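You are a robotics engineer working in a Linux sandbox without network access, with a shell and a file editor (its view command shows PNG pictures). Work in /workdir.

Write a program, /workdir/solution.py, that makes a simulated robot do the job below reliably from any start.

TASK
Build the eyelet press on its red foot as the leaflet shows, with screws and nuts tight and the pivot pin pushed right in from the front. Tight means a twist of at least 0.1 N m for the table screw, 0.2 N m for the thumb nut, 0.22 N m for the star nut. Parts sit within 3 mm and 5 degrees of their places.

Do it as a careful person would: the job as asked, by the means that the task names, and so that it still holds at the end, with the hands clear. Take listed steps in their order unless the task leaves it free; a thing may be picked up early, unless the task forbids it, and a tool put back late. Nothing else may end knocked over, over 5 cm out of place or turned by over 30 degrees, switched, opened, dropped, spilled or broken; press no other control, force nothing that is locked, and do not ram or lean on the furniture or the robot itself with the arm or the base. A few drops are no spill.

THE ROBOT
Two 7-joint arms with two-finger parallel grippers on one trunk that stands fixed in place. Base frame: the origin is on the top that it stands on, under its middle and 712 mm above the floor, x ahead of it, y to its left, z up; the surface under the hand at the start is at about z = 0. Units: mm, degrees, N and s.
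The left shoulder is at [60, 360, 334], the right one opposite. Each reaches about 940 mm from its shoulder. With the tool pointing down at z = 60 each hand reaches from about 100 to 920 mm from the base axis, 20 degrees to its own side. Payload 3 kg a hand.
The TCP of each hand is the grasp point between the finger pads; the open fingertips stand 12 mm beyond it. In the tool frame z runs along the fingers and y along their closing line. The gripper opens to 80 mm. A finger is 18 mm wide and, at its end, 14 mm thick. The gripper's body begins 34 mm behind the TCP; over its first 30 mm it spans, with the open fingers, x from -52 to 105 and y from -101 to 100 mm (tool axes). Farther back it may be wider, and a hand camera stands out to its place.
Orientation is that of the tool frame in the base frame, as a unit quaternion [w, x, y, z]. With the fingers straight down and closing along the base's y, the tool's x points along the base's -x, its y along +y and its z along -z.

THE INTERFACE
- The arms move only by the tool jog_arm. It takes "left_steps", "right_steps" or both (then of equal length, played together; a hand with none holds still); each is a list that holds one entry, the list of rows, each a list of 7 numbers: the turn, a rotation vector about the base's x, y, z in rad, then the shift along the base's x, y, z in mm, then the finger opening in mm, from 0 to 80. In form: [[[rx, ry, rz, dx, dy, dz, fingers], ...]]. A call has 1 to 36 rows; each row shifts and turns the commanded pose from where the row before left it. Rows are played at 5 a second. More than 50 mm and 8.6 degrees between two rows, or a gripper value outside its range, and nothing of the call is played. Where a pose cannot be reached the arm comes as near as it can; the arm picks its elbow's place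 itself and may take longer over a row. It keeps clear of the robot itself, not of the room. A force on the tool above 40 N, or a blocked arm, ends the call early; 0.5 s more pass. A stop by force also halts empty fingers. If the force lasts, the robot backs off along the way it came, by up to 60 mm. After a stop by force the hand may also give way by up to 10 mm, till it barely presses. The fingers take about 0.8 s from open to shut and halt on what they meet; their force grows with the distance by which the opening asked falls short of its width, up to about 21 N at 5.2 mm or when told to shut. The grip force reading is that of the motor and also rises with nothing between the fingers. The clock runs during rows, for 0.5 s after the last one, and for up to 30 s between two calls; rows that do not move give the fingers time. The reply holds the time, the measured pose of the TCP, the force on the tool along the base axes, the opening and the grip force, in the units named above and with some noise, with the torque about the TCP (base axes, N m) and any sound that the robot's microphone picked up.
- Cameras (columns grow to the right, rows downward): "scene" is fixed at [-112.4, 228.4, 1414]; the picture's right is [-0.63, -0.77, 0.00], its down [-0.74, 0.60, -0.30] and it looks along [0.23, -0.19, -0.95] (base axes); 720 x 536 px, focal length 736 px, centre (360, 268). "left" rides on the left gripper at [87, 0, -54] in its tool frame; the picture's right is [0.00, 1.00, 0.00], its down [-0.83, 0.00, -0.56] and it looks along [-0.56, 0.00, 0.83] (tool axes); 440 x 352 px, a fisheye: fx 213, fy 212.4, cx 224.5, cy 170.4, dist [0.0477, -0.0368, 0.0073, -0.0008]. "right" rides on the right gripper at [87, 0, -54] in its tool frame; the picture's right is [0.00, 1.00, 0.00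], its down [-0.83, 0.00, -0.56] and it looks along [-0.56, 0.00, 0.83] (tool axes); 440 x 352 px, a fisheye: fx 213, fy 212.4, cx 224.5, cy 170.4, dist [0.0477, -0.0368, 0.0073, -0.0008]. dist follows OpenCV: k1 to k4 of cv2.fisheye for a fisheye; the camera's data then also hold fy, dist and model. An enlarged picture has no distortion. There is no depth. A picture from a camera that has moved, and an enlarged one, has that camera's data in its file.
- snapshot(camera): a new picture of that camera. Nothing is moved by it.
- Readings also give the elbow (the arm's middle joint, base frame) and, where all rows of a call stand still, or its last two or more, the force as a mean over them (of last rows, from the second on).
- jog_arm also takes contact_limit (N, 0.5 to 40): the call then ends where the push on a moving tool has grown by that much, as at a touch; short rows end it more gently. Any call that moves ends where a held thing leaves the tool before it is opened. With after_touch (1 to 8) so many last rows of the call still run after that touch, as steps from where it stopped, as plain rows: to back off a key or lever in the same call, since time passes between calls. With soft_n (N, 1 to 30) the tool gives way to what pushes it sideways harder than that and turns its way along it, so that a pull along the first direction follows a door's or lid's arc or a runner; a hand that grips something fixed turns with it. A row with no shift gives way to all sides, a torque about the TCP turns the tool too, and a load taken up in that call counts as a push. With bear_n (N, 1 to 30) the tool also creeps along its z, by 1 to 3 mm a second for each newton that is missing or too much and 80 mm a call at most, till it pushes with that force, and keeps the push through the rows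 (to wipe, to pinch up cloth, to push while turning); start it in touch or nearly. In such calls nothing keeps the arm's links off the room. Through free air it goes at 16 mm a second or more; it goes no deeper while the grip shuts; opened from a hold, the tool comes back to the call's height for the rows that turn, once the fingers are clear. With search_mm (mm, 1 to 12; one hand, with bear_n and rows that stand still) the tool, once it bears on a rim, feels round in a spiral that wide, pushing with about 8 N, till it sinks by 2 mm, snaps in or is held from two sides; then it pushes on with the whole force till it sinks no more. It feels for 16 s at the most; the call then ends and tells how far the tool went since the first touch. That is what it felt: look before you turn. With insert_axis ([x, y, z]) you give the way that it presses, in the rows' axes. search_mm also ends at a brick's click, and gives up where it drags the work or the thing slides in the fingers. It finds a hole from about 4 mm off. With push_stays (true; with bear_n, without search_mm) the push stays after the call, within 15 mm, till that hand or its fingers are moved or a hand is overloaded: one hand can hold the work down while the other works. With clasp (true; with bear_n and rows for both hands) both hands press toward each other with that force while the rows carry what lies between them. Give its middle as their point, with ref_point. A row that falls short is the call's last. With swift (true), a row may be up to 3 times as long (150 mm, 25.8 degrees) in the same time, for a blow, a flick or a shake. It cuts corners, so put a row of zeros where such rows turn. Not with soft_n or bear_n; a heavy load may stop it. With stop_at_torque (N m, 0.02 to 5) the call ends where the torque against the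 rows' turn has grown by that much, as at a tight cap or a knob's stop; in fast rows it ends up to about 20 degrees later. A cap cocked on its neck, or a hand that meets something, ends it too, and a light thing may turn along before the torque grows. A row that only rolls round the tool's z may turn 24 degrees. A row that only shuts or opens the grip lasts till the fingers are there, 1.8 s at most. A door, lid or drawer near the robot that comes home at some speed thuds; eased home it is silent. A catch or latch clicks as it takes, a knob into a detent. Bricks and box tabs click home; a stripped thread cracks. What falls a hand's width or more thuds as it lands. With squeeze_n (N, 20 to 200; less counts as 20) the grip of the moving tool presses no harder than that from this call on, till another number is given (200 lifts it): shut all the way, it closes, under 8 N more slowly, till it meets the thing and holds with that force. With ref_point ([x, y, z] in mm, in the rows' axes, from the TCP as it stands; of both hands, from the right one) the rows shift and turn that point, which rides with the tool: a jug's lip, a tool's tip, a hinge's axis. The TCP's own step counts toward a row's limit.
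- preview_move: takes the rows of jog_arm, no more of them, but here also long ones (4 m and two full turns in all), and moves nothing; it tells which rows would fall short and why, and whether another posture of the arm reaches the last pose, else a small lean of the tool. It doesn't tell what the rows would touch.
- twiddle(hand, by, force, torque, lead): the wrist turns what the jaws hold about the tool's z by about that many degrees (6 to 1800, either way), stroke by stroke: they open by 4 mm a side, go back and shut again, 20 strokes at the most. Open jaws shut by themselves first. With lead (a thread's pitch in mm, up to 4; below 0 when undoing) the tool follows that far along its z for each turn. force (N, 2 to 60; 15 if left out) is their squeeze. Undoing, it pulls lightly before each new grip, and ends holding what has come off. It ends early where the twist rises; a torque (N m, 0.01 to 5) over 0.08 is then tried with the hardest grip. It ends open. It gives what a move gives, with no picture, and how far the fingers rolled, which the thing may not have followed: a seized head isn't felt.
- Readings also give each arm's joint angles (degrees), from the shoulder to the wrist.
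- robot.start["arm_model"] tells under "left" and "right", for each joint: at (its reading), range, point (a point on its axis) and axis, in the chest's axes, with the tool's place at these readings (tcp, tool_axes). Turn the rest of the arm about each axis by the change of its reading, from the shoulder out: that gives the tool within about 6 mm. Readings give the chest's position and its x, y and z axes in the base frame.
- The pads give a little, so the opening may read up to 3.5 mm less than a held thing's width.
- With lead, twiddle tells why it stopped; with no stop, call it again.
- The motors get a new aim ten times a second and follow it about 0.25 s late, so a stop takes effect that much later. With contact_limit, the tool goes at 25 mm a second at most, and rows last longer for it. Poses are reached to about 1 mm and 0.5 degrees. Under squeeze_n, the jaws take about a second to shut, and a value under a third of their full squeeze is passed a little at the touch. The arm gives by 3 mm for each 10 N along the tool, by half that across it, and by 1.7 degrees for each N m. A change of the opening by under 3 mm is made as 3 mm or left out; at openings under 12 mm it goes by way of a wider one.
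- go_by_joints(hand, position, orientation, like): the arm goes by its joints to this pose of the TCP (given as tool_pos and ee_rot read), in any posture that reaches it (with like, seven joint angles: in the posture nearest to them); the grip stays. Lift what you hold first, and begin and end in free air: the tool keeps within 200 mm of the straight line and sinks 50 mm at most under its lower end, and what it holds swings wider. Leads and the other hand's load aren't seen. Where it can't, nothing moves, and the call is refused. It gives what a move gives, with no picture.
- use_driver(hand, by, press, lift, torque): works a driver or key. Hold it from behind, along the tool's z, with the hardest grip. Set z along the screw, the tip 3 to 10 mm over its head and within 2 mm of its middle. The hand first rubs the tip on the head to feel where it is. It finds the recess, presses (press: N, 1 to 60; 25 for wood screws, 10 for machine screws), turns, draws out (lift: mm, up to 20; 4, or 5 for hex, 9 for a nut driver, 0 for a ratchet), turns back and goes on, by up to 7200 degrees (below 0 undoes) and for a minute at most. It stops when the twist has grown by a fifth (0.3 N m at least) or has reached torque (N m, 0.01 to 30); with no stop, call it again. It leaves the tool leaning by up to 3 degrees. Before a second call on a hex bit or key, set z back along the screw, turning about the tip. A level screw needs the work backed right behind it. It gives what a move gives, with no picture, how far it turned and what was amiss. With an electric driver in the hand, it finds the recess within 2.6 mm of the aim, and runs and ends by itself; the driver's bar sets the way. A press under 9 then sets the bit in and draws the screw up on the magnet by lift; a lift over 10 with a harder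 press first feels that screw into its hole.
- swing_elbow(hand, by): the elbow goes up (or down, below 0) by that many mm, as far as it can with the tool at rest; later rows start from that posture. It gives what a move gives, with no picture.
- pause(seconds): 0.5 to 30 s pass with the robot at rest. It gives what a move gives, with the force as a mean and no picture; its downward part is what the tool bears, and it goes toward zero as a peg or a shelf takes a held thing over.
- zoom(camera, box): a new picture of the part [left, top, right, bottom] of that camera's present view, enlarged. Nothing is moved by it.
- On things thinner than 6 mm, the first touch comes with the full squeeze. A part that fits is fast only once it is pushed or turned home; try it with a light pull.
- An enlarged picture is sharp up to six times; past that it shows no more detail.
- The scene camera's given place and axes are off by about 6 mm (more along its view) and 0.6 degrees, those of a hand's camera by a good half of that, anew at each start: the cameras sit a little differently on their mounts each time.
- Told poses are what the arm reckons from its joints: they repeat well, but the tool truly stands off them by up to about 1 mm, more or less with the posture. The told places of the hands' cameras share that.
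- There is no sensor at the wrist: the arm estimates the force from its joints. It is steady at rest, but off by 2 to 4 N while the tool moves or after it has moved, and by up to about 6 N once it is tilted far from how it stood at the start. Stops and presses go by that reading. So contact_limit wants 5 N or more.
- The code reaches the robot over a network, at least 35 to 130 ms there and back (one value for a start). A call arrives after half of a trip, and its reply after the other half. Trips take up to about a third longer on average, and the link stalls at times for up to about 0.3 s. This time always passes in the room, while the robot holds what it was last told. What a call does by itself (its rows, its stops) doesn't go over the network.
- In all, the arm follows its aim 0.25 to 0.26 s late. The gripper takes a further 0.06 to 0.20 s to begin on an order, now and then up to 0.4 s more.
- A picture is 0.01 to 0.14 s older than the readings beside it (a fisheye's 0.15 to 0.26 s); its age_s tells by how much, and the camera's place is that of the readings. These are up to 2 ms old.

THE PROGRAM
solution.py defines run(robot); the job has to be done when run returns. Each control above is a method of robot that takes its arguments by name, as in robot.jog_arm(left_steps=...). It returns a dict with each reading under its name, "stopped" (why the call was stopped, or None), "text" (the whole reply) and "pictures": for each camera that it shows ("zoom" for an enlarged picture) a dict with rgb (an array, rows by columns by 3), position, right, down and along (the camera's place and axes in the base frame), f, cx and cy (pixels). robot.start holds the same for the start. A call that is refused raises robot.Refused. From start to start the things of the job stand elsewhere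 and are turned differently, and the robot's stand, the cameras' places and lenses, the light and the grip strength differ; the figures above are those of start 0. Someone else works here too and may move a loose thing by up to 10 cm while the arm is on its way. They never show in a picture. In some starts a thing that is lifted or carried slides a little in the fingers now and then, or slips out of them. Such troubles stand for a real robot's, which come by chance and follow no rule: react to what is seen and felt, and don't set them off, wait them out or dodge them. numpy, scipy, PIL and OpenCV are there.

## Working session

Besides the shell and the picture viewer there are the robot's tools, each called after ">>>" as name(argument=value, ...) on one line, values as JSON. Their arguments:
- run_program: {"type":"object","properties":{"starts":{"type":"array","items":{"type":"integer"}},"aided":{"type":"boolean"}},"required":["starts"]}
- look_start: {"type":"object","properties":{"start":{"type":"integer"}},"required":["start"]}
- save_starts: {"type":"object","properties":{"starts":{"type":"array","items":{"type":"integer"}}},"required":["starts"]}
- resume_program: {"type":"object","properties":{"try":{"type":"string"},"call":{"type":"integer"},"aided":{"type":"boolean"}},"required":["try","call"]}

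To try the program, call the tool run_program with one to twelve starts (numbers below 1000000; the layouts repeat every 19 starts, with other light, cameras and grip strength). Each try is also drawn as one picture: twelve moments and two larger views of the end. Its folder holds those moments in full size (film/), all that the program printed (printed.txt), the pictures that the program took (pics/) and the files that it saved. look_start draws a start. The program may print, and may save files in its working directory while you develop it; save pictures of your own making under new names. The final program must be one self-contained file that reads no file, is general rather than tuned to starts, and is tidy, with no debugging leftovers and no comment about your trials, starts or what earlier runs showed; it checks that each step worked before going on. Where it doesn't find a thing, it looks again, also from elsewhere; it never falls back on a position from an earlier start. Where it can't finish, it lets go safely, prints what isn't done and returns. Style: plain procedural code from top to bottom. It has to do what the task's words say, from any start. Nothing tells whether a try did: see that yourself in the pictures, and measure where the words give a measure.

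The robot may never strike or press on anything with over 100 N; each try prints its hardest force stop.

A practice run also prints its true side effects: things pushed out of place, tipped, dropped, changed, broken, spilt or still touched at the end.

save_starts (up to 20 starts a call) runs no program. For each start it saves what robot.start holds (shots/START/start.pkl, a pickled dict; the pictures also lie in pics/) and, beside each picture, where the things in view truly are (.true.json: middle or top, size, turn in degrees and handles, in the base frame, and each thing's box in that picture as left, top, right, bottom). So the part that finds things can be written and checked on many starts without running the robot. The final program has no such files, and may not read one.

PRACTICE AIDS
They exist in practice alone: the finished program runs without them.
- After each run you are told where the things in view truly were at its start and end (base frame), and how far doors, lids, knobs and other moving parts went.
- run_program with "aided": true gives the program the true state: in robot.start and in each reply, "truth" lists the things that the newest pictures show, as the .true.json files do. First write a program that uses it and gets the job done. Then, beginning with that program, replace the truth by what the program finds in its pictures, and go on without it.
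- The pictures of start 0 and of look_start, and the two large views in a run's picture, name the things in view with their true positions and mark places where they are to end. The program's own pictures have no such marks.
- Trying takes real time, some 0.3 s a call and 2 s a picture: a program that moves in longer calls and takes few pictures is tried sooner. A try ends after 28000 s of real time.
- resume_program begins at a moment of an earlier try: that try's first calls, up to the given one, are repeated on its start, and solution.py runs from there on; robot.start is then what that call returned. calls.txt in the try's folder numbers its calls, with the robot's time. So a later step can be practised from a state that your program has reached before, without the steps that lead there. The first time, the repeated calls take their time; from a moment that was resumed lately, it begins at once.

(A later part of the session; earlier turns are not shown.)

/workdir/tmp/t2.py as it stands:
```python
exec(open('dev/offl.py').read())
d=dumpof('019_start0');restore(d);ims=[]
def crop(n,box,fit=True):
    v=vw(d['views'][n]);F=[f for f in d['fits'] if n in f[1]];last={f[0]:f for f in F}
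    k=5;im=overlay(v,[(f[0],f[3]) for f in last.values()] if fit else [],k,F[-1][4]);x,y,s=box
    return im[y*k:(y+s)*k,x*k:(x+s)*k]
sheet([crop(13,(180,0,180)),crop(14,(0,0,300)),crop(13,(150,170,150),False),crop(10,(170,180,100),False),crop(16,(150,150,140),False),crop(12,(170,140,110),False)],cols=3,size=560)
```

```bash
cd /workdir; cat dev/drive.py dev/job.py dev/t2.py dev/step.py dev/debug.py
```

```text
REAR, TIP_DOWN = frame((-80, 0, 0), tilt=90), frame((0, 0, 101), tilt=90)
BACKED_OFF = frame((0, 0, -90))


def leaves_rear_free(grip):
    return hand_gap(raised(REAR, 300), 50, carry_balls(raised(grip, 300)[None], hand_balls(40))[0]) > 3


def meeting(grips, side):
    """A pose in the air, pointing to that side, at which both hands can grip the driver; and the postures before it."""
    around, options = surroundings(state['things'], np.zeros((0, 4)), 100.), []
    for x, z, yaw, tilt in product((400, 330, 260), (330, 420), (90, 65, 115), (45, 25, 60)):
        pose = frame((x, 0, z), yaw if side == 'left' else -yaw, tilt)
        ways = {hand: posture_for(hand, [pose @ grip @ BACKED_OFF, pose @ grip], around, hand_balls(80)) for hand, grip in grips.items()}
        balls = np.concatenate([load_balls('driver', pose), *carry_balls(pose @ np.array(list(grips.values())), hand_balls(60))])
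        if min(room_gaps(balls, around), ball_gaps(balls, STAND)) > 35:
            options.append((sum(cost for cost, _ in ways.values()), pose, ways))
    cost, pose, ways = min(options, key=lambda option: option[0], default=(np.inf, None, None))
    if cost == np.inf:
        raise Trouble('no room to pass the driver from hand to hand')
    return pose, {hand: joints for hand, (_, joints) in ways.items()}


def hand_over(giver, grip, width):
    """Passes the driver to the other hand, which takes it with the given grip."""
    taker = OTHER[giver]
    own = inv(state['held'][giver][1])
    pose, postures = meeting({giver: own, taker: grip}, giver if grip is REAR else taker)
    set_fingers(taker, width + 18)
    for hand in (giver, taker):
        travel(hand, postures[hand])
    careful(giver, pose @ own, 2)
    see_hold(giver, check_hold(giver, regard(taker, 'driver', pose)), (1.5, .5, 1.5, 1, 2, 1))
    target = tool(giver) @ state['held'][giver][1] @ grip
    careful(taker, target @ frame((0, 0, -40)))
    line_up(taker, target @ frame((0, 0, -40)), .6)
    careful(taker, target)
    set_fingers(taker, 0)
    log('widths', read(giver, 'width'), read(taker, 'width'), read(giver, 'ft_force'), read(taker, 'ft_force'))
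    if abs(read(taker, 'width') + 1 - width) > 6:
        raise Trouble('the second hand missed the driver')
    state['held'][taker], state['width'][taker] = ('driver', inv(grip)), float(read(taker, 'width'))
    del state['held'][giver]
    set_fingers(giver, state['width'][giver] + 22)
    careful(giver, tool(giver) @ BACKED_OFF, 2)
    see_hold(taker, check_hold(taker, regard(giver, 'driver', pose)), (1, .5, 1, 1, 1, 1))
    park(giver)


def from_behind(hand):
    return state['held'][hand][1][2, 0] > .9


def get_driver():
    """Gives the hand that holds the driver from behind."""
    hand = holder('driver') or fetch('driver', [(0, state['homes']['driver'])], suits=leaves_rear_free)
    if not from_behind(hand):
        mark('held driver')
        state['first grip'] = inv(state['held'][hand][1]), state['width'][hand]
        hand_over(hand, REAR, 33)
        mark('passed driver')
    return holder('driver')


def shaft_end(views):
    """The pixel at which the driver ends, from the edges that stay put in pictures with different backgrounds."""
    slopes = [sum(dot(slope, slope) for slope in (cv2.Sobel(view['tone'], cv2.CV_32F, *order) for order in ((1, 0), (0, 1))))
              / (4 * view['grain']) ** 2 for view in views]
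    lasting = np.sqrt(np.sort(slopes, axis=0)[1])
    for least in (7, 10, 14, 5):
        mask = cv2.morphologyEx(np.uint8(lasting > least), cv2.MORPH_CLOSE, np.ones((1, 25)))
        count, labels, stats, _ = cv2.connectedComponentsWithStats(cv2.morphologyEx(mask, cv2.MORPH_OPEN, np.ones((41, 15))))
        if count > 1:
            rows, columns = np.nonzero(labels == 1 + stats[1:, cv2.CC_STAT_AREA].argmax())
            end = columns[rows < rows.min() + 20]
            if 4.5 < len(end) / 20 * 245 / views[0]['f'] < 8.3:
                return np.array([np.median(end) + .5, rows.min() + 2])
    raise Trouble('the tip of the driver is not to be seen')


def see_tip(hand):
    """Sees how the driver, held from behind, leans in the fingers."""
    start, views, length = tool(hand), [], np.linalg.norm(carry(state['held'][hand][1], (101, 0, 0)))
    for shift in disc(30, sides=5):
        glide(hand, start @ frame((*shift, 0)), contact_limit=10)
        views += pictures(hand, carry(tool(hand), (0, 0, 181)), 55)
    eye = state['lens'][hand]['place'] @ state['mount'][hand]
    ray = unit(eye[:3, :3] @ np.r_[(shaft_end(views) - views[0]['centre']) / views[0]['f'], 1])
    ahead = -ray @ eye[:3, 3]
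    tip = eye[:3, 3] + ray * (ahead + np.sqrt(length ** 2 + ahead ** 2 - eye[:3, 3] @ eye[:3, 3]))
    log('TIP', views[-1]['n'], tip)
    state['held'][hand] = 'driver', nudge([0, 0, 0, *np.degrees(np.cross(UP, tip / length))]) @ frame((0, 0, length - 101), tilt=-90)


def touch_with_tip(hand, place, within):
    """Lowers the upright driver onto a place; gives how far above it the tip seems to have stopped."""
    target = seen_shift(hand, 'foot', place[:3, 3]) @ place @ TIP_DOWN @ inv(state['held'][hand][1])
    careful(hand, raised(target, 22))
    careful(hand, raised(target, within))
    line_up(hand, raised(target, within), .4)
    advance(hand, -UP, 2 * within + 2, 6)
    return (tool(hand) - target)[2, 3]


def drive(name):
    """Tightens a screw that has been run down: the bit turns on the head till it drops in and the twist has grown."""
    hand, foot = get_driver(), state['things']['foot']
    head = foot @ frame((SEATS[name][1][0, 3], 0, 32))
    plan = bring(hand, [(0, head @ frame(yaw=yaw) @ TIP_DOWN) for yaw in ANY_WAY], [frame(roll=roll) for roll in range(0, 201, 50)], 40)
    head = plan['place'] @ inv(TIP_DOWN)
    see_tip(hand)
    longer = touch_with_tip(hand, frame(carry(foot, (0, 16, 28)) - head[:3, 3]) @ head, 10)
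    log('longer', longer)
    state['held'][hand] = 'driver', state['held'][hand][1] @ frame((longer, 0, 0))
    careful(hand, raised(tool(hand), 44), limit=20)
    careful(hand, raised(head, 40) @ TIP_DOWN @ inv(state['held'][hand][1]))
    see_tip(hand)
    above = touch_with_tip(hand, head, 3.5)
    twists = [read(hand, 'ft_torque')[2]]
    jog(hand, [STILL] * 5, bear_n=10)
    idle, twists, z = (twists[0] + read(hand, 'ft_torque')[2]) / 2, [0, 0], tool(hand)[2, 3] - above
    while len(twists) < 22 and np.mean(twists[-2:]) < .45:
        jog(hand, [[0, 0, -np.radians(5), 0, 0, 0]] * 2 + [STILL] * 2, bear_n=10)
        twists.append(read(hand, 'ft_torque')[2] - idle)
        log('   turn %.1f %.2f' % (tool(hand)[2, 3] - z, twists[-1]), read(hand, 'width'))
    jog(hand, [[0, 0, np.radians(2.5), 0, 0, 2]] * 6)
    careful(hand, raised(tool(hand), 30), limit=20)
    careful(hand, raised(tool(hand), (plan['top'] - tool(hand))[2, 3]), 2)
    if np.mean(twists[-2:]) < .45:
        raise Trouble(f'{name} did not get tight')


def put_back(name):
    goals = [(0, state['homes'][name])]
    hand = holder(name) or fetch(name, goals)
    if from_behind(hand):
        hand_over(hand, *state['first grip'])
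    set_down(holder(name), goals)
# The leaflet's order: what each part sits on, its seat there, and how far before the seat it first meets something.
SEATS = dict(table=('foot', frame((0, 0, 20)), 0), screw1=('foot', frame((-28, 0, 16)), 12), screw2=('foot', frame((28, 0, 16)), 12),
             anvil=('foot', frame((0, 0, 7.5)), 20.5), guide=('foot', frame((59, 0, 20)), 20.5),
             thumb=('foot', frame((63, 0, 30)), 10.5), tube=('foot', frame((117, 0, 20)), 101.5),
             arm=('foot', frame((0, 0, 80)), 41.5), spring=('arm', frame((0, 0, 22)), 3),
             collar=('foot', frame((117, 0, 102)), 19.5), ram=('arm', frame((0, 0, -31.5)), 79.5),
             star=('foot', frame((117, 0, 110)), 11.5), lever=('arm', frame((50.3, 0, 65)), 25),
             pin=('arm', frame((50.3, -12.7, 65)), 36))
# For each thread: its pitch, the degrees of a stroke, the height of the fingertips, and the height of the part when it is down.
THREADS = dict(screw1=(1., 240, 29, 10), screw2=(1., 120, 29, 10), thumb=(1., 70, 40.5, 30), star=(1.25, 120, 118, 110))
# The twist (N m) at which the turning of a nut ends.
NUTS = dict(thumb=.38, star=.5)
# How far the things that others sit on may seem off their noted poses: sideways, in height, in tilt and in yaw.
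GIVE = dict(foot=(1, .1, .01, .3), arm=(1, 1, .8, .8))
# Moves from the seat that the hand needs room for.
MOVES = dict(tube=[frame((0, 0, 13))], thumb=[frame((0, 0, 4.5))], star=[frame((0, 0, 3))], pin=[frame((0, -41, 0)), LEVEL])


def seat_of(name):
    base, seat, _ = SEATS[name]
    return state['things'][base] @ seat


def aim(hand, name, turn, way):
    """Lines the held part up just before its seat; gives the tool's pose with the part seated."""
    base, _, entry = SEATS[name]
    for _ in range(3):
        views = pictures(hand, seat_of(name)[:3, 3] - way * entry, 50) + check_hold(hand)
        see_hold(hand, views, (.7, .3, .1, .3, .3, .3))
        seen = settle(base, state['things'][base], views + regard(hand, base, state['things'][base]), GIVE[base])[0]
        target = seen @ SEATS[name][1] @ turn @ inv(state['held'][hand][1])
        ready = frame(-way * (entry + 4)) @ target
        done = alike(tool(hand), ready, 2.5, 1)
        line_up(hand, ready)
        if done:
            break
    return target


def push_home(hand, target, way, force=10, enough=1.2):
    """Moves the tool along the way to the target, and feels for the opening if it's stopped. Gives what is left of the way."""
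    def left():
        return (target - tool(hand))[:3, 3] @ way
    for _ in range(3):
        advance(hand, way, left() + 3)
        if left() > enough:
            jog(hand, [STILL] * 5, bear_n=force, search_mm=4, insert_axis=way.tolist())
        if left() < enough:
            break
    return left()


def stroke(hand, start, degrees, opening, torque=None):
    """Grips, turns (slowly, if up to a torque), opens and goes back. Gives the degrees turned and whether it was stopped."""
    count = int(np.ceil(degrees / (5 if torque else 20)))
    jog(hand, [[*STILL, 0]])
    stopped = jog(hand, [[0, 0, -np.radians(degrees) / count, 0, 0, 0]] * count + [STILL] * 2, **(dict(stop_at_torque=torque) if torque else {}))
    turned, twist, w = (yaw_of(start @ FLIP) - yaw_of(tool(hand) @ FLIP) + 60) % 360 - 60, read(hand, 'ft_torque')[2], read(hand, 'width')
    jog(hand, [[*STILL, opening], STILL, STILL])
    log('   stroke %.0f %.2f %.2f' % (turned, twist, read(hand, 'ft_torque')[2]), w, bool(stopped))
    count = int(np.ceil(max(turned, 1) / 20))
    jog(hand, [[0, 0, np.radians(turned) / count, 0, 0, 0]] * count + [STILL])
    glide(hand, start, contact_limit=10)
    return turned, bool(stopped)


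def height_over(hand, name, seat, guess):
    """How far above its seat the camera sees a part, or the guess if it doesn't see it well."""
    pose = raised(seat, guess)
    pose, score, _ = settle(name, pose, regard(hand, name, pose), (.5, .5, 3, .01, .01, 30 * (name == 'star') + .01), about=pose)
    return (pose - seat)[2, 3] if score > .25 else guess


def run_down(name):
    """Turns a screw or nut down its thread with the fingers, stroke by stroke; a nut till it is tight."""
    pitch, degrees, tips, down = THREADS[name]
    seat = raised(seat_of(name), down - SEATS[name][1][2, 3])
    grip, width = frame((0, 0, tips + 12 - down)) @ FLIP, GRIPS[kind(name)][-1][3]
    others = {other: pose for other, pose in state['things'].items() if other != name}
    places, moves = [(0, seat @ frame(yaw=yaw)) for yaw in range(0, 360, 5)], [frame(yaw=-turn) for turn in np.linspace(0, degrees, 7)]
    plans = [plan for plan in (reach(hand, name, places, grip, width - 3, scenes_for(hand, others), moves) for hand in HANDS) if plan]
    if not plans:
        raise Trouble(f'no way to turn the {name}')
    plan = min(plans, key=lambda plan: plan['cost'])
    log(short(plan))
    hand, opening = plan['hand'], width + 9
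    set_fingers(hand, opening)
    go_to_top(plan)
    careful(hand, plan['bend'], 2)
    shift = seen_shift(hand, 'foot', seat[:3, 3])
    start, seat = shift @ plan['place'] @ grip, shift @ seat
    line_up(hand, raised(start, 18), .4)
    if advance(hand, -UP, 18 if name in NUTS else 22, 6):
        start = raised(start, (tool(hand) - start)[2, 3] + .8)
    if abs(start[2, 3] - tips - 12) > 3:
        raise Trouble(f'the fingers met something at the {name}')
    line_up(hand, start, .4)
    height, stops = height_over(hand, name, seat, 5), 0
    for count in range(int(360 * (height / pitch + 4) / degrees)):
        turned, stopped = stroke(hand, start, degrees, opening, NUTS.get(name) if height < 1.2 else None)
        stops = stops + 1 if stopped else 0
        height -= pitch * turned / 360
        if count % 4 == 3 and (height > 0 or name in NUTS):
            height = height_over(hand, name, seat, height)
        log('   height %.1f' % height)
        if stops == 2 or height < -1 and name not in NUTS:
            break
    done = height_over(hand, name, seat, 2) < 1.2 and (name not in NUTS or stops == 2)
    state['things'][name] = raised(seat_of(name), down - SEATS[name][1][2, 3])
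    withdraw(plan, name)
    if not done:
        raise Trouble(f'the {name} did not go down its thread')


def upright(grip):
    return grip[2, 2] < -.99


def mount(name):
    """Fetches a part and puts it in its seat."""
    entry, moves = SEATS[name][2], MOVES.get(name, [LEVEL])
    way = seat_of(name)[:3, 1] if name == 'pin' else -UP
    rise, goals = 25 if name == 'pin' else max(25, entry + 6) - moves[0][2, 3], equals(name, seat_of(name))
    hand = holder(name) or fetch(name, goals, moves, rise, upright if name in NUTS else None)
    mark('held ' + name)
    plan = bring(hand, goals, moves, rise)
    careful(hand, frame(-way * (entry + 5)) @ plan['place'] @ inv(state['held'][hand][1]), 2)
    target = aim(hand, name, inv(seat_of(name)) @ plan['place'], way)
    if name in NUTS:
        advance(hand, way, 16, 6)
        log('nut at', (tool(hand) - target)[2, 3])
    elif name == 'tube':
        push_home(hand, raised(target, 16), way)
    elif push_home(hand, target, way) > 2.5:
        log('NOT HOME')
    let_go(hand)
    state['things'][name] = plan['place']
    state['placed'].append(name)
    views = withdraw(plan, name)
    for view in views:
        pose, score, sight = settle(name, plan['place'], [view], (1.5, 2, 2, 2))
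        base = settle(SEATS[name][0], state['things'][SEATS[name][0]], [view], GIVE[SEATS[name][0]])
        log('CHECK', name, pp(inv(base[0] @ inv(state['things'][SEATS[name][0]]) @ plan['place']) @ pose), '%.2f %.2f base %.2f' % (score, sight, base[1]))


def back_off(hand):
    """Takes the hand back into free air the way it came."""
    if hand in state['held'] and abs(read(hand, 'width') - state['width'][hand]) > 5:
        state['lost'].append(state['held'].pop(hand)[0])
    plan = state['plans'].pop(hand, None)
    if plan:
        state['failed'].append((hand, plan['place'] @ plan['grip']))
        if tool(hand)[2, 3] < plan['bend'][2, 3]:
            glide(hand, raised(tool(hand), (plan['bend'] - tool(hand))[2, 3]), 5, contact_limit=20)
        glide(hand, frame((plan['top'] - tool(hand))[:3, 3]) @ tool(hand), 5, 2, contact_limit=20)


def recover():
    """After a step that went wrong: hands clear, and a new look at where things are."""
    for hand in HANDS:
        back_off(hand)
    if not state['held']:
        find_loose(survey()[0])


STEPS = [(mount, 'table'), (mount, 'screw1'), (mount, 'screw2'), (run_down, 'screw2'), (run_down, 'screw1'),
         (drive, 'screw1'), (drive, 'screw2'), (put_back, 'driver'), (mount, 'anvil'), (mount, 'guide'),
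         (mount, 'thumb'), (run_down, 'thumb'), (mount, 'tube'), (mount, 'arm'), (mount, 'spring'), (mount, 'collar'),
         (mount, 'ram'), (mount, 'star'), (run_down, 'star'), (mount, 'lever'), (mount, 'pin')]
traced('plan_move', 'take', 'bring', 'aim', 'push_home', 'set_down', 'make_room', 'hand_over')
def run(robot):
    try:
        if 'BLOB' in globals(): resume(robot, BLOB)
        else: begin(robot); take_stock(); mark('stock')
        state.setdefault('step', 0); state['step'] = globals().get('STEP', state['step']); state.setdefault('lost', []); state.setdefault('plans', {})
        for index, (action, name) in enumerate(STEPS):
            if index < state['step'] or index not in globals().get('ONLY', range(99)): continue
            for attempt in range(globals().get('TRIES', 3)):
                try: action(name); break
                except Trouble as e:
                    log('TROUBLE', action.__name__, name, e); print('T:', name, str(e)[-60:]); mark('trouble')
                    if attempt < globals().get('TRIES', 3) - 1: recover()
            else: raise Trouble('gave up')
            state['step'] = index + 1; mark(action.__name__ + ' ' + name)
        for hand in HANDS: park(hand)
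        print('DONE')
    except Exception: log(traceback.format_exc()); print('FAILED', traceback.format_exc()[-100:])
    finish()
ONLY = [0, *range(8, 21)]; TRIES = 2


# ---- development only ----
import pickle, time, functools, traceback, warnings; warnings.simplefilter("ignore")
np.set_printoptions(precision=2, suppress=True, linewidth=170)
LOG = open('log.txt', 'w'); VIEWS = []; T0 = time.time(); CALLS = [0]
def log(*a): print('[%d %.0fs]' % (CALLS[0], state.get('reading', {}).get('clock', 0)), *a, file=LOG, flush=True)
def pp(T): return '(%.1f %.1f %.1f | %.1f %.1f %.1f)' % (*T[:3, 3], *Rotation.from_matrix(T[:3, :3]).as_euler('ZYX', degrees=True))
def short(a):
    if isinstance(a, np.ndarray): return pp(a) if a.shape == (4, 4) else str(a) if a.size < 9 else '<arr>'
    if isinstance(a, (list, tuple)): return '[' + ' '.join(short(x) for x in a) + ']' if len(a) < 9 else '<%d>' % len(a)
    if isinstance(a, dict) and 'grip' in a: return '<%s tilt %.0f cost %.0f %.0f wait %.0f at %s top %s>' % (a['hand'], np.degrees(np.arcsin(a['grip'][2, 0])), a['cost'], a.get('total', 0), a['wait'][0], pp(a['place'] @ a['grip'] @ FLIP), a['top'][:3, 3].round())
    if isinstance(a, dict): return '<view>' if 'tone' in a else '{' + ' '.join(f'{k}={short(v)}' for k, v in a.items()) + '}' if len(a) < 9 and 'tree' not in a else '<dict>'
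    return '%.2f' % a if isinstance(a, float) else str(a)
def traced(*names):
    for n in names:
        def wrap(f):
            @functools.wraps(f)
            def g(*a, **k):
                t = time.process_time()
                try: r = f(*a, **k)
                except Exception as e: log(f.__name__, *map(short, a), 'RAISED', repr(e)); raise
                log(f.__name__, *map(short, a), short(k) if k else '', '->', short(r), 'cpu %.1f' % (time.process_time() - t)); return r
            return g
        globals()[n] = wrap(globals()[n])
_ask, _make_view, _look = ask, make_view, look
def ask(control, **k):
    try: r = _ask(control, **k)
    except state['robot'].Refused as e: log('REFUSED', control, str(e)[:200]); raise
    CALLS[0] += 1
    extra = [l for l in r['text'].split('\n') if l and not l.startswith(('left_', 'right_', 'chest', 'clock', 'stops so far', 'left joints allow', 'right joints allow'))]
    if control != 'zoom' and control != 'snapshot' and (extra or r.get('stopped')): log('  >', control, ' / '.join(extra)[:400])
    return r
def make_view(camera, picture): return dict(_make_view(camera, picture), rgb=picture['rgb'])
def look(*a):
    v = _look(*a)
    if v:
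        v['n'] = len(VIEWS); w = {k: x for k, x in v.items() if k not in ('tone', 'rgb')}
        VIEWS.append(dict(w, jpg=cv2.imencode('.webp', v['rgb'], [cv2.IMWRITE_WEBP_QUALITY, 97])[1], call=CALLS[0]))
    return v
def snapshot_state():
    s = {k: v for k, v in state.items() if k not in ('robot', 'reading', 'lens', 'rated')}
    s['lens'] = {c: {k: v for k, v in l.items() if k != 'rgb'} | dict(shape=l['rgb'].shape) for c, l in state['lens'].items()}
    return pickle.loads(pickle.dumps(s))
MARKS = []
def mark(tag): MARKS.append((tag, CALLS[0], snapshot_state())); log('MARK', tag)
def finish():
    mark('end'); pickle.dump(dict(views=VIEWS, marks=MARKS, fits=FITS), open('dump.pkl', 'wb'))
    log('real %.0f cpu %.0f' % (time.time() - T0, time.process_time()))

_settle = settle
QUIET = [0]
def settle(name, pose, views, spread, *a, **k):
    r = _settle(name, pose, views, spread, *a, **k)
    if not QUIET[0]:
        d = difference(pose, r[0]); R = k['about'][:3, :3] if k.get('about') is not None else np.eye(3)
        log('   fit', name, [v.get('n') for v in views], 'hold' if k.get('about') is not None else '', 'd', d[3:] @ R, np.degrees(d[:3] @ R), 'score %.2f sight %.2f' % r[1:])
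        FITS.append((name, [v.get('n') for v in views], pose, r[0], k.get('things') or all_things(), CALLS[0]))
    return r
FITS = []
_find = find
def find(*a, **k):
    QUIET[0] += 1
    try: r = _find(*a, **k)
    finally: QUIET[0] -= 1
    for n in a[0]:
        R = sorted([x for x in state['rated'] if x[1] == n], key=lambda x: -x[0])
        log('   found', n, 'MISSING' if n in r else pp(state['things'][n]), ' '.join('%.2f' % x[0] + ('*' if n not in r and np.linalg.norm((x[2] - state['things'][n])[:3, 3]) < 10 else '') for x in R))
    return r
def resume(robot, blob):
    import base64, zlib
    CALLS[0] = FIRST_CALL
    state.update(pickle.loads(zlib.decompress(base64.b64decode(blob))), robot=robot, reading=dict(robot.start))
    for l in state['lens'].values(): l['rgb'] = np.zeros(l['shape'], np.uint8)
```

```bash
cd /workdir; cat dev/fit.py dev/see.py
```

```text
def project(view, points):
    """Pixels of points that are given in the camera's frame."""
    return points[..., :2] / np.maximum(points[..., 2:], 1.) * view['f'] + view['centre']


def hidden(points, eye, planes):
    """Which points have a solid between them and the eye."""
    if not len(planes) or not len(points):
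        return np.zeros(len(points), bool)
    start = planes[..., :3] @ points.T + planes[..., 3:]
    slope = (planes[..., :3] @ eye + planes[..., 3])[..., None] - start
    cut = -start / np.where(np.abs(slope) < 1e-9, 1e-9, slope)
    enter = np.where(slope <= -1e-9, cut, 0).max(1)
    leave = np.where(slope > -1e-9, cut, 1).min(1)
    return (leave > enter).any(0)


def in_sight(model, view, to_camera, blockers=None):
    """Indices of the model's edge samples that the picture shows; blockers are planes in the camera's frame."""
    eye = inv(to_camera)[:3, 3]
    ray = unit(eye - model['points'])
    one, two = dot(ray, model['face1']), dot(ray, model['face2'])
    seen = np.where(model['smooth'], one * two < 0, np.maximum(one, two) > .05)
    points = carry(to_camera, model['points'])
    pixels = project(view, points)
    seen &= (points[:, 2] > 20) & (pixels > 4).all(1) & (pixels < view['size'] - 4).all(1)
    seen &= np.abs(dot(ray, model['along'])) < .985
    index = np.flatnonzero(seen)
    index = index[~hidden(model['points'][index], eye, model['planes'])]
    if blockers is not None:
        index = index[~hidden(points[index], np.zeros(3), blockers)]
    return index


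def edge_profiles(model, view, to_camera, index, reach):
    """Pixels and normals of the samples, and the edge strength along each normal, a pixel a step."""
    pixels = project(view, carry(to_camera, model['points'][index]))
    ahead = project(view, carry(to_camera, model['points'][index] + .1 * model['along'][index]))
    along = unit(ahead - pixels)
    normal = along[:, ::-1] * [1, -1]
    line = pixels[:, None] - .5 + np.arange(-reach - 2, reach + 3)[:, None] * normal[:, None]
    colours = sum(cv2.remap(view['tone'], (line + s * along[:, None]).astype(np.float32), None, cv2.INTER_LINEAR,
                            borderMode=cv2.BORDER_REPLICATE) for s in (-2, 0, 2)) / 3
    return pixels, normal, np.linalg.norm(colours[:, 2:] - colours[:, :-2], axis=2) / view['grain']


def nearest_edges(strength, reach):
    """For each profile, the offset and the sureness of its likeliest edge."""
    left, mid, right = strength[:, :-2], strength[:, 1:-1], strength[:, 2:]
    offsets = np.arange(-reach, reach + 1)
    sure = np.where((mid >= left) & (mid > right), mid * mid / (mid * mid + 30), 0)
    merit = sure * np.minimum(mid, 60) ** .3 / (1 + (1.5 * offsets / reach) ** 2)
    pick = np.arange(len(mid)), merit.argmax(1)
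    shift = .5 * (left[pick] - right[pick]) / np.minimum(left[pick] - 2 * mid[pick] + right[pick], -1e-6)
    return offsets[pick[1]] + np.clip(shift, -.5, .5), sure[pick]


def rough_fit(model, views, placed, spread):
    """Of many unknowns drawn within the spread, those that lay most of the model on edges."""
    best, samples = np.zeros(len(spread)), []
    steps = [placed(.1 * e) for e in np.eye(len(best))]
    for k, (view, to_camera) in enumerate(zip(views, placed(best))):
        index = in_sight(model, view, to_camera, view.get('blockers'))
        if len(index) >= 8:
            index = index[::1 + len(index) // 150]
            pixels, normal, _ = edge_profiles(model, view, to_camera, index, 1)
            slopes = 10 * np.array([project(view, carry(step[k], model['points'][index])) - pixels for step in steps])
            kinds = np.round(np.arctan2(normal[:, 1], normal[:, 0]) * 8 / np.pi).astype(int) % 8
            samples.append((np.array(list(edge_maps(view, 1).values())), kinds, pixels, slopes, model['weight'][index]))
    for share in (1, .5, .25, .1):
        tries = np.r_[[best], best + share * spread * state['chance'].normal(size=(600, len(best)))]
        merit = -.01 * dot(tries / spread, tries / spread)
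        for maps, kinds, pixels, slopes, weight in samples:
            spots = np.clip(pixels + np.tensordot(tries, slopes, 1), 0, np.array(maps.shape[:0:-1]) - 1).astype(int)
            merit += maps[kinds, spots[..., 1], spots[..., 0]] @ weight / weight.sum() / len(samples)
        best = tries[merit.argmax()]
    return best


def fit(model, views, placed, spread, reaches=None):
    """The unknowns that lay the model's edges on the pictures' edges.

    placed(x) gives the model's pose in each view's camera frame; spread is how far each unknown may be from 0.
    Edges are sought within each of the reaches (pixels) in turn, or without them within the whole spread.
    """
    spread = np.array(spread, float)
    x = np.zeros(len(spread)) if reaches else rough_fit(model, views, placed, spread)
    for reach in reaches or (5, 4, 3, 2, 2):
        matches = []
        for view, to_camera in zip(views, placed(x)):
            index = in_sight(model, view, to_camera, view.get('blockers'))
            if len(index) < 8:
                matches.append((np.zeros((0, 3)), np.zeros((0, 2)), np.zeros(0), np.zeros(0)))
                continue
            pixels, normal, strength = edge_profiles(model, view, to_camera, index, reach)
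            offset, sure = nearest_edges(strength, reach)
            weight = model['weight'][index]
            matches.append((model['points'][index], normal, dot(normal, pixels) + offset, sure * weight / weight.mean()))

        def misses(values):
            return np.concatenate([dot(m[1], project(view, carry(to_camera, m[0]))) - m[2]
                                   for m, view, to_camera in zip(matches, views, placed(values))])
        weight = np.concatenate([m[3] for m in matches])
        miss = misses(x)
        slopes = np.array([(misses(x + 1e-3 * e) - miss) * 1e3 for e in np.eye(len(x))]).T
        step = np.zeros(len(x))
        for scale in np.maximum(reach * np.array([.6, .4, .3, .2, .2]), .7):
            w = weight / (1 + ((miss + slopes @ step) / scale) ** 2) ** 2 / (9 + scale ** 2)
            step = -np.linalg.solve(slopes.T @ (slopes * w[:, None]) + np.diag(spread ** -2),
                                    slopes.T @ (w * miss) + x / spread ** 2)
        x = x + step
    return x
def camera_pose(picture):
    pose = frame(picture['position'])
    pose[:3, :3] = Rotation.from_matrix(np.array([picture[k] for k in ('right', 'down', 'along')]).T).as_matrix()
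    return pose


def make_view(camera, picture):
    """A picture with what the searches and fits need of it."""
    tone = cv2.GaussianBlur(np.log(picture['rgb'].astype(np.float32) + 25), (0, 0), .9)
    pixels = tone[::4, ::4].reshape(-1, 3)
    light = pixels.sum(1)
    white = np.median(pixels[(light >= np.quantile(light, .6)) & (light <= np.quantile(light, .95))], axis=0)
    state['whites'][camera].append(white)
    usual = np.median(state['whites'][camera][:30], axis=0)
    white = white if np.ptp(white - usual) < .12 else usual
    grain = np.quantile(np.linalg.norm(tone[::3, 2:] - tone[::3, :-2], axis=2), .35)
    return dict(camera=camera, told=camera_pose(picture), f=picture['f'], centre=np.array([picture['cx'], picture['cy']]), tone=tone,
                size=np.array(tone.shape[1::-1]), white=white, grain=max(.003, float(grain)))


def eye_of(view):
    return view['told'] @ state['mount'][view['camera']]


def colours_of(view, pixels=None):
    """Lightness, warmth and redness against the picture's white."""
    tone = view['tone'] if pixels is None else view['tone'][pixels[:, 1], pixels[:, 0]]
    return (tone - view['white']) @ np.float32([[1 / 3, 1, .5], [1 / 3, 0, -1], [1 / 3, -1, .5]])


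def colour_match(name, colours):
    low, high = np.float32(COLOURS[name.rstrip('12')]).T
    off = np.maximum(np.maximum(low - colours, colours - high), 0) / np.float32([.25, .12, .1])
    return np.exp(-.5 * dot(off, off))


def edge_maps(view, spread):
    """How clearly each pixel lies near an edge that runs in each of eight directions."""
    dx, dy = (cv2.Sobel(view['tone'], cv2.CV_32F, *order) / (4 * view['grain']) for order in ((1, 0), (0, 1)))
    xx, yy, xy = dot(dx, dx), dot(dy, dy), dot(dx, dy)
    power = xx + yy
    ridge = power / (power + 60) * (power > .6 * cv2.dilate(power, np.ones((5, 5))))
    double = np.arctan2(2 * xy, xx - yy)
    disk = cv2.getStructuringElement(cv2.MORPH_ELLIPSE, (2 * spread + 1,) * 2)
    maps = [cv2.dilate(ridge * np.clip(2.5 * np.cos(double - np.float32(k * np.pi / 4)) - 1.3, 0, 1), disk) for k in range(8)]
    return {kind: m - .7 * cv2.blur(m, (12 * spread + 1,) * 2) for kind, m in enumerate(maps)}


def unbounded(view):
    return dict(view, size=view['size'] + 4000, centre=view['centre'] + 2000)


def suggest(view, half, wanted, step):
    """For each (name, resting pose, yaws), the likeliest poses within a square of the top round the view's aim."""
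    eye, centre, reach, count = eye_of(view), view['aim'] * [1, 1, 0], 75, int(half / step)
    to_camera, size = inv(eye), 2 * count + 1
    maps = edge_maps(view, int(max(1, round(.75 * step * view['f'] / carry(to_camera, centre)[2]))))
    lens = np.array([[view['f'], 0, view['centre'][0] - .5], [0, view['f'], view['centre'][1] - .5], [0, 0, 1]])
    corner, colours, layers, found = centre - np.array([1, 1, 0]) * (count + reach) * step, colours_of(view), {}, []

    def tally(kinds, points):
        levels = np.round(points[:, 2] / (5 * step)) * 5 * step
        points = points + (points - eye[:3, 3]) * ((levels - points[:, 2]) / (points[:, 2] - eye[2, 3]))[:, None]
        offsets = np.clip(np.round((points - centre)[:, :2] / step).astype(int) + reach, 0, 2 * reach)
        total = np.zeros((size, size), np.float32)
        for kind, level, (i, j) in zip(kinds, levels.tolist(), offsets.tolist()):
            if (kind, level) not in layers:
                warp = lens @ (to_camera @ np.array([[step, 0, 0, 0], [0, step, 0, 0], [*corner[:2], level, 1]]).T)[:3]
                layers[kind, level] = cv2.warpPerspective(maps[kind], warp, (size + 2 * reach,) * 2,
                                                          flags=cv2.WARP_INVERSE_MAP | cv2.INTER_LINEAR)
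            total += layers[kind, level][j:j + size, i:i + size]
        return total / len(points)
    for name, rest, yaws in wanted:
        model = model_of(name)
        maps[name] = cv2.blur(colour_match(name, colours), (3, 3))
        centred = frame(-ball_round(carry(rest, model['skin']))[:3] * [1, 1, 0]) @ rest
        probes = model['patch'][np.linspace(0, len(model['patch']) - 1, 10).astype(int)]
        best, best_yaw = np.zeros((2, size, size), np.float32)
        for yaw in yaws:
            pose = frame(centre, yaw) @ centred
            tint = np.minimum(1, 1.5 * tally([name] * 10, carry(pose, probes)))
            if tint.max() < .7:
                continue
            index = in_sight(model, unbounded(view), to_camera @ pose)
            if len(index) < 12:
                continue
            total = np.cumsum(model['weight'][index])
            index = index[np.searchsorted(total, (np.arange(72) + .5) / 72 * total[-1])]
            points = model['points'][index]
            along = np.subtract(*project(view, carry(to_camera @ pose, [points + model['along'][index], points])))
            kinds = np.round(np.arctan2(-along[:, 0], along[:, 1]) * 8 / np.pi).astype(int) % 8
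            votes = tint * tally(kinds.tolist(), carry(pose, points))
            best_yaw[votes > best] = yaw
            best = np.maximum(best, votes)
        peaks = np.argwhere((best == cv2.dilate(best, np.ones((11, 11)))) & (best > max(.14, .75 * best.max())))
        for j, i in sorted(peaks, key=lambda peak: -best[tuple(peak)])[:3]:
            found.append((best[j, i], name, frame(centre + (np.array([i, j, count]) - count) * step, best_yaw[j, i]) @ centred))
    return found


def evidence(name, pose, view, colour_share):
    """How well a picture bears out the thing at this pose, from 0 to 1, and the share of it that is in sight."""
    model, to_camera = model_of(name), inv(eye_of(view)) @ pose
    index = in_sight(model, view, to_camera, view['blockers'])
    patch = carry(to_camera, model['patch'])
    pixels = project(view, patch[~hidden(patch, np.zeros(3), view['blockers'])]).astype(int)
    pixels = pixels[(pixels >= 0).all(1) & (pixels < view['size']).all(1)]
    if len(index) < 12 or len(pixels) < 12:
        return 0., 0.
    weight = model['weight'][index]
    _, normal, strength = edge_profiles(model, view, to_camera, index, 8)
    peaks = np.where(strength > .8 * cv2.dilate(strength, np.ones((1, 5))), strength ** 2 / (strength ** 2 + 30), 0)
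    hits = cv2.dilate(peaks, np.ones((1, 3)))
    support = hits[:, 9] - .5 * hits[:, [1, 3, 15, 17]].mean(1)
    overall = weight @ support / weight.sum()
    facing = weight * (disc(2, sides=8)[:4] @ normal.T) ** 8 / weight.sum()
    weakest = ((facing @ support + .02 * overall) / (facing.sum(1) + .02)).min()
    colour = np.median(colours_of(view, pixels), axis=0)
    share = weight.sum() / model['weight'][in_sight(model, unbounded(view), to_camera)].sum()
    return max(0., overall + weakest) / 2 * (1 - colour_share * (1 - colour_match(name, colour)) if colour_share else 1), share
```

```bash
cd /workdir; cat dev/find.py dev/survey.py
```

```text
CORNERS = unit(np.array([[x, y, z] for x in (-1, 0, 1) for y in (-1, 0, 1) for z in (-1, 0, 1) if 0 < x * x + y * y + z * z < 3.]))


def robot_solids(camera):
    """The planes and bounding balls of the robot's parts, as things that hide."""
    balls, planes = [STAND], []
    for hand in HANDS:
        opening = float(read(hand, 'width'))
        balls.append(robot_balls(hand, read(hand, 'joint angles'), opening)[:17 if hand == camera else None])
    balls = np.concatenate(balls)
    planes = np.dstack([np.tile(CORNERS, (len(balls), 1, 1)), -balls[:, :3] @ CORNERS.T - balls[:, 3:]])
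    if camera in HANDS:
        boxes = hand_boxes(float(read(camera, 'width')))
        for low, high in np.r_[boxes[:4], boxes[:3] * [1, -1, 1]]:
            middle, half = (low + high) / 2, np.abs(high - low) / 2 + .7
            planes = np.r_[planes, [np.c_[CORNERS, -CORNERS @ middle - np.abs(CORNERS) @ half] @ inv(tool(camera))]]
            balls = np.r_[balls, [[*carry(tool(camera), middle), np.linalg.norm(half)]]]
    return planes, balls


def look(camera, point, radius):
    """An enlarged picture of a point's surroundings, or None if the camera doesn't have it in view."""
    lens = state['lens'][camera]
    local = carry(inv((tool(camera) if camera in HANDS else np.eye(4)) @ lens['place'] @ state['mount'][camera]), point)
    off = np.arctan2(np.hypot(*local[:2]), local[2])
    if off > 1.2:
        return None
    if lens.get('model') == 'fisheye':
        bent, distance = off * (1 + np.dot(lens['dist'], off ** np.arange(2, 9, 2))), np.linalg.norm(local)
    else:
        bent, distance = np.tan(off), local[2]
    pixel = lens['f'] * bent * unit(local[:2]) + [lens['cx'], lens['cy']]
    size, half = np.array(lens['rgb'].shape[1::-1]), lens['f'] * min(.8, radius / distance)
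    if (pixel < 8 - .5 * half).any() or (pixel > size - 8 + .5 * half).any():
        return None
    box = np.r_[np.maximum(pixel - half, 0), np.minimum(pixel + half, size)]
    try:
        view = make_view(camera, ask('zoom', camera=camera, box=box.tolist())['pictures']['zoom'])
    except state['robot'].Refused:
        return None
    return dict(view, aim=np.array(point, float), robot=robot_solids(camera))


def all_things():
    return {**state['things'], **{name: tool(hand) @ hold for hand, (name, hold) in state['held'].items()}}


def screened(view, name, pose, things):
    """The view, with the solids that may hide this thing in it."""
    planes, balls = ([part] for part in view['robot'])
    for other, place in things.items():
        if other != name:
            planes.append(model_of(other)['planes'] @ inv(place))
            balls.append(carry_balls(place[None], model_of(other)['balls'])[0])
    planes, balls, eye = np.concatenate(planes), np.concatenate(balls), eye_of(view)
    own = ball_round(carry(pose, model_of(name)['skin']))
    sight, offsets = own[:3] - eye[:3, 3], balls[:, :3] - eye[:3, 3]
    share = np.clip(offsets @ sight / (sight @ sight), 0, 1)
    near = np.linalg.norm(offsets - share[:, None] * sight, axis=1) < balls[:, 3] + share * own[3]
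    near &= (balls[:, 2] < 700) | (np.linalg.norm(offsets, axis=1) > balls[:, 3] + 70)
    return dict(view, blockers=planes[near] @ eye)


def settle(name, pose, views, spread, reaches=None, slack=0., things=None, about=None):
    """Fits a thing's pose to the views; gives it with its score and how much of the thing was in sight.

    The spread is (sideways, height, tilt, yaw), or six numbers in the frame about; slack is that of each camera place.
    """
    views = [screened(view, name, pose, all_things() if things is None else things) for view in views]
    middle = frame(ball_round(carry(pose, model_of(name)['skin']))[:3]) if about is None else about
    spread = np.array(spread)[[0, 0, 1, 2, 2, 3]] if about is None else spread
    stops = np.unique([np.round(view['told'][:3, 3]) for view in views], axis=0, return_inverse=True)[1].ravel()
    cameras = [inv(eye_of(view)) for view in views]

    def places(x):
        moved = middle @ nudge(x[:6]) @ inv(middle) @ pose
        return moved, [nudge([*x[6 + 3 * stop:9 + 3 * stop], 0, 0, 0]) @ moved for stop in stops]
    x = fit(model_of(name), views, lambda x: [camera @ place for camera, place in zip(cameras, places(x)[1])],
            np.r_[spread, np.full(3 * stops.max() + 3, slack + .01)], reaches)
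    moved, seen = places(x)
    colour_share = 0 if about is not None else .3 if things is None else 1
    score, share = np.array([evidence(name, place, view, colour_share) for place, view in zip(seen, views)]).T
    weight = np.where(share > .2, share ** 2, 0)
    return moved, score @ weight / (weight.sum() + .05), weight.sum()


def best_views(pose, views, name):
    """From each camera place, the picture that has the thing nearest its middle."""
    middle, chosen = ball_round(carry(pose, model_of(name)['skin']))[:3], {}
    for view in sorted(views, key=lambda view: -np.linalg.norm(view['aim'] - middle)):
        pixel = project(view, carry(inv(eye_of(view)), middle))
        if (pixel > 0).all() and (pixel < view['size']).all():
            chosen[tuple(np.round(view['told'][:3, 3]))] = view
    return list(chosen.values())


def overlap(name, pose, things):
    """Whether the thing would lie inside one of the others."""
    for other, place in things.items():
        for a, b, relative in ((name, other, inv(place) @ pose), (other, name, inv(pose) @ place)):
            planes = model_of(b)['planes']
            inside = ((planes[..., :3] @ carry(relative, model_of(a)['patch']).T + planes[..., 3:]).max(1) < 1).any(0)
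            if other not in (name, 'tray') and inside.mean() > .4:
                return True
    return False


def find(names, views, half, poses=UPRIGHT, step=2., slack=1.5):
    """Searches the views for the named things and notes those that it finds. Gives the names of the others."""
    wanted = [(name, *resting) for name in names for resting in poses.get(name.rstrip('12'), [])]
    guesses = sorted([(*guess, view) for view in views for guess in suggest(view, half, wanted, step)], key=lambda g: -g[0])
    known = {name: pose for name, pose in all_things().items() if name not in names}
    rated = []
    for name in names:
        spread, checked, tried = (2 * step, 4, 2 if name in ('lever', 'driver') else .01, 4), [], []
        for _, _, pose, view in [guess for guess in guesses if guess[1] == name][:40]:
            if pose[0, 3] < BACK_WALL and not overlap(name, pose, known):
                pose, score, sight = settle(name, pose, [view], (step, .1, .01, 3), (5, 3), 0, known)
                checked.append((score * min(1, 2 * sight), pose))
        for _, pose in sorted(checked, key=lambda entry: -entry[0]):
            seen = best_views(pose, views, name)
            if seen and len(tried) < 4 and not any(alike(pose, other, 12, 20) for other in tried):
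                tried.append(pose)
                pose, score, sight = settle(name, pose, seen, spread, (10, 6, 4, 2), slack, known)
                rated.append((score * (.9 + .1 * min(sight, 2)), name, pose))
    missing = list(names)
    for score, name, pose in sorted(rated, key=lambda entry: -entry[0]):
        if name in missing and score > SURE.get(name, .4) and not overlap(name, pose, known):
            state['things'][name] = known[name] = pose
            missing.remove(name)
    state['rated'] = rated
    return missing


def alike(pose, other, distance, angle):
    change = difference(pose, other)
    return np.linalg.norm(change[3:]) < distance and np.degrees(np.linalg.norm(change[:3])) < angle
LOOSE = ['tray', 'driver', 'table', 'anvil', 'guide', 'thumb', 'tube', 'arm', 'spring', 'collar', 'star', 'lever']
TRAY_PLACES = dict(screw1=frame((-73.2, 52, 8)), screw2=frame((-30, 52, 8)), ram=frame((72.1, 52, 8)), pin=frame((69.75, -56, 20)))
CELLS = [np.array([x, y, 0.]) for x in (110, 330, 550) for y in range(-770, 700, 220)]
HIGH = 425.


def begin(robot):
    state.update(robot=robot, reading=dict(robot.start), things={}, held={}, lens={}, mount={}, whites={}, homes={}, placed=[], failed=[], width={}, lost=[], plans={},
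                 opening=dict(left=80., right=80.), chance=np.random.default_rng(0))
    for camera in (*HANDS, 'scene'):
        picture = ask('snapshot', camera=camera)['pictures'][camera]
        place = inv(tool(camera) if camera in HANDS else np.eye(4)) @ camera_pose(picture)
        state['lens'][camera], state['mount'][camera], state['whites'][camera] = dict(picture, place=place), np.eye(4), []
    for hand in HANDS:
        glide(hand, raised(tool(hand), 520 - tool(hand)[2, 3]))


def visit(hand, pose, floor=100.):
    """Takes the tool to a pose in free air, if it can get there."""
    around = surroundings(state['things'], other_arm(hand), floor)
    joints = posture_for(hand, [pose], around, carried_balls(hand), read(hand, 'joint angles'))[1]
    if joints is None or clearance(hand, joints[None], around, carried_balls(hand))[0] < 15:
        return False
    travel(hand, joints, floor)
    jog(hand, [STILL] * 2)
    return True


def park(hand, floor=100.):
    options = rests(hand)
    if np.abs(options - read(hand, 'joint angles')).max(1).min() > 12:
        travel(hand, options[0], floor)


def overview(camera):
    """Pictures of the top from where the camera is: close ones for the parts and wide ones for the tall things."""
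    eye = ((tool(camera) if camera in HANDS else np.eye(4)) @ state['lens'][camera]['place'])[:3, 3]
    close = [look(camera, cell, 185) for cell in CELLS if np.linalg.norm((cell - eye)[:2]) < .8 * eye[2]]
    wide = [look(camera, (480, y, 130), 400) for y in (-150, 300)]
    return [view for view in close if view], [view for view in wide if view]


def survey(turn=0):
    """Pictures of the whole top from high above; each turn takes them from other places."""
    floor = 100. if 'fan' in state['things'] and 'leaflet' in state['things'] else HIGH
    taken = []
    for hand in HANDS:
        park(hand, floor)
    taken.append(overview('scene'))
    for hand, places in (('left', (290, 20)), ('right', (-190, -480))):
        for y in places:
            x, tilt = ((340, 20), (250, 12), (430, 28))[turn % 3]
            if visit(hand, frame((x, y + (0, -90, 90)[turn % 3], 520), 0, tilt) @ FLIP, floor):
                taken.append(overview(hand))
        park(hand, floor)
    return sum((close for close, _ in taken), []), sum((wide for _, wide in taken), [])


def calibrate(camera, views, loose):
    """Fits the camera's mount, and within the given looseness the foot's place, to pictures of the foot."""
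    foot, mount, sightings = state['things']['foot'], state['mount'][camera], []
    for view in views:
        middle = dict(view, aim=carry(foot, (50, 0, 0)))
        guesses = suggest(middle, 36, [('foot', LEVEL, yaw_of(foot) + np.array([-2, 0, 2]))], 1.5)
        if guesses:
            pose, score, _ = settle('foot', max(guesses, key=lambda guess: guess[0])[2], [view], (4, 6, .6, 3), (12, 8, 5, 3))
            if score > .3:
                sightings.append((screened(view, 'foot', pose, all_things()), inv(eye_of(view)) @ pose))
    if len(sightings) < .6 * len(views) or not sightings:
        return False
    views = [view for view, _ in sightings]
    spread = np.r_[6, 6, 8, .6, .6, .6, loose, loose, loose / 3]

    def placed(x):
        return [inv(view['told'] @ mount @ nudge(x[:6])) @ foot @ nudge([x[6], x[7], 0, 0, 0, x[8]]) for view in views]

    def misses(x):
        marks = [[0, -40, 20], [0, 40, 20], [117, 0, 20], [117, 0, 100]]
        return np.r_[np.ravel([carry(a, marks) - carry(b, marks) for a, (_, b) in zip(placed(x), sightings)]), x / spread]
    x = least_squares(misses, np.zeros(9), loss='soft_l1').x
    x += fit(MODELS['foot'], views, lambda more: placed(x + more), spread / 2, (8, 5, 4, 3, 2, 2))
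    state['mount'][camera], state['things']['foot'] = mount @ nudge(x[:6]), foot @ nudge([x[6], x[7], 0, 0, 0, x[8]])
    return True


def calibrate_hand(hand):
    park(OTHER[hand])
    views, foot = [], state['things']['foot']
    for turn, height in ((0, 170), (90, 250), (180, 170), (270, 250)):
        for more, higher in ((0, 0), (30, 0), (-30, 0), (0, 90), (45, 90), (-45, 90)):
            if visit(hand, foot @ frame((40, -10, height + higher), turn + more) @ FLIP):
                views += [look(hand, carry(foot, (x, 0, 20)), 75) for x in (0, 100)]
                break
    views = [view for view in views if view]
    if len(views) < 4 or not calibrate(hand, views, 8):
        raise Trouble(f'the {hand} camera could not be set by the foot')


def find_loose(views):
    """Finds the things that are not yet built in; for those that the views don't show, it looks from elsewhere."""
    names = [name for name in LOOSE if name not in state['placed']]
    missing = find(names, views, 120)
    for turn in (1, 2):
        if missing:
            missing = find(missing, survey(turn)[0], 120)
    if missing:
        raise Trouble('not found: ' + ', '.join(missing))
    for name in names:
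        heights = np.array([resting[2, 3] for resting, _ in UPRIGHT[name]])
        state['things'][name][2, 3] = heights[np.abs(heights - state['things'][name][2, 3]).argmin()]
    state['things'].update({name: state['things']['tray'] @ place for name, place in TRAY_PLACES.items() if name not in state['placed']})


def take_stock():
    """Finds everything on the top and sets the cameras by the foot."""
    close, wide, missing = [], [], ['foot', 'leaflet', 'fan']
    for turn in range(3):
        if missing:
            more_close, more_wide = survey(turn)
            close, wide = close + more_close, wide + more_wide
            missing = (find([name for name in missing if name == 'foot'], more_close, 120, slack=7)
                       + find([name for name in missing if name != 'foot'], wide, 330, step=6, slack=7))
    if missing:
        raise Trouble('not found: ' + ', '.join(missing))
    state['things']['foot'][2, 3] = 0
    for hand in HANDS:
        calibrate_hand(hand)
    if not calibrate('scene', best_views(state['things']['foot'], [view for view in close if view['camera'] == 'scene'], 'foot'), .01):
        close = [view for view in close if view['camera'] != 'scene']
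    for name in ('leaflet', 'fan'):
        state['things'][name] = settle(name, state['things'][name], wide, (10, .1, .01, 3), (8, 5, 3, 2), 1.5)[0]
    find_loose(close)
    state['homes'] = dict(state['things'])
```

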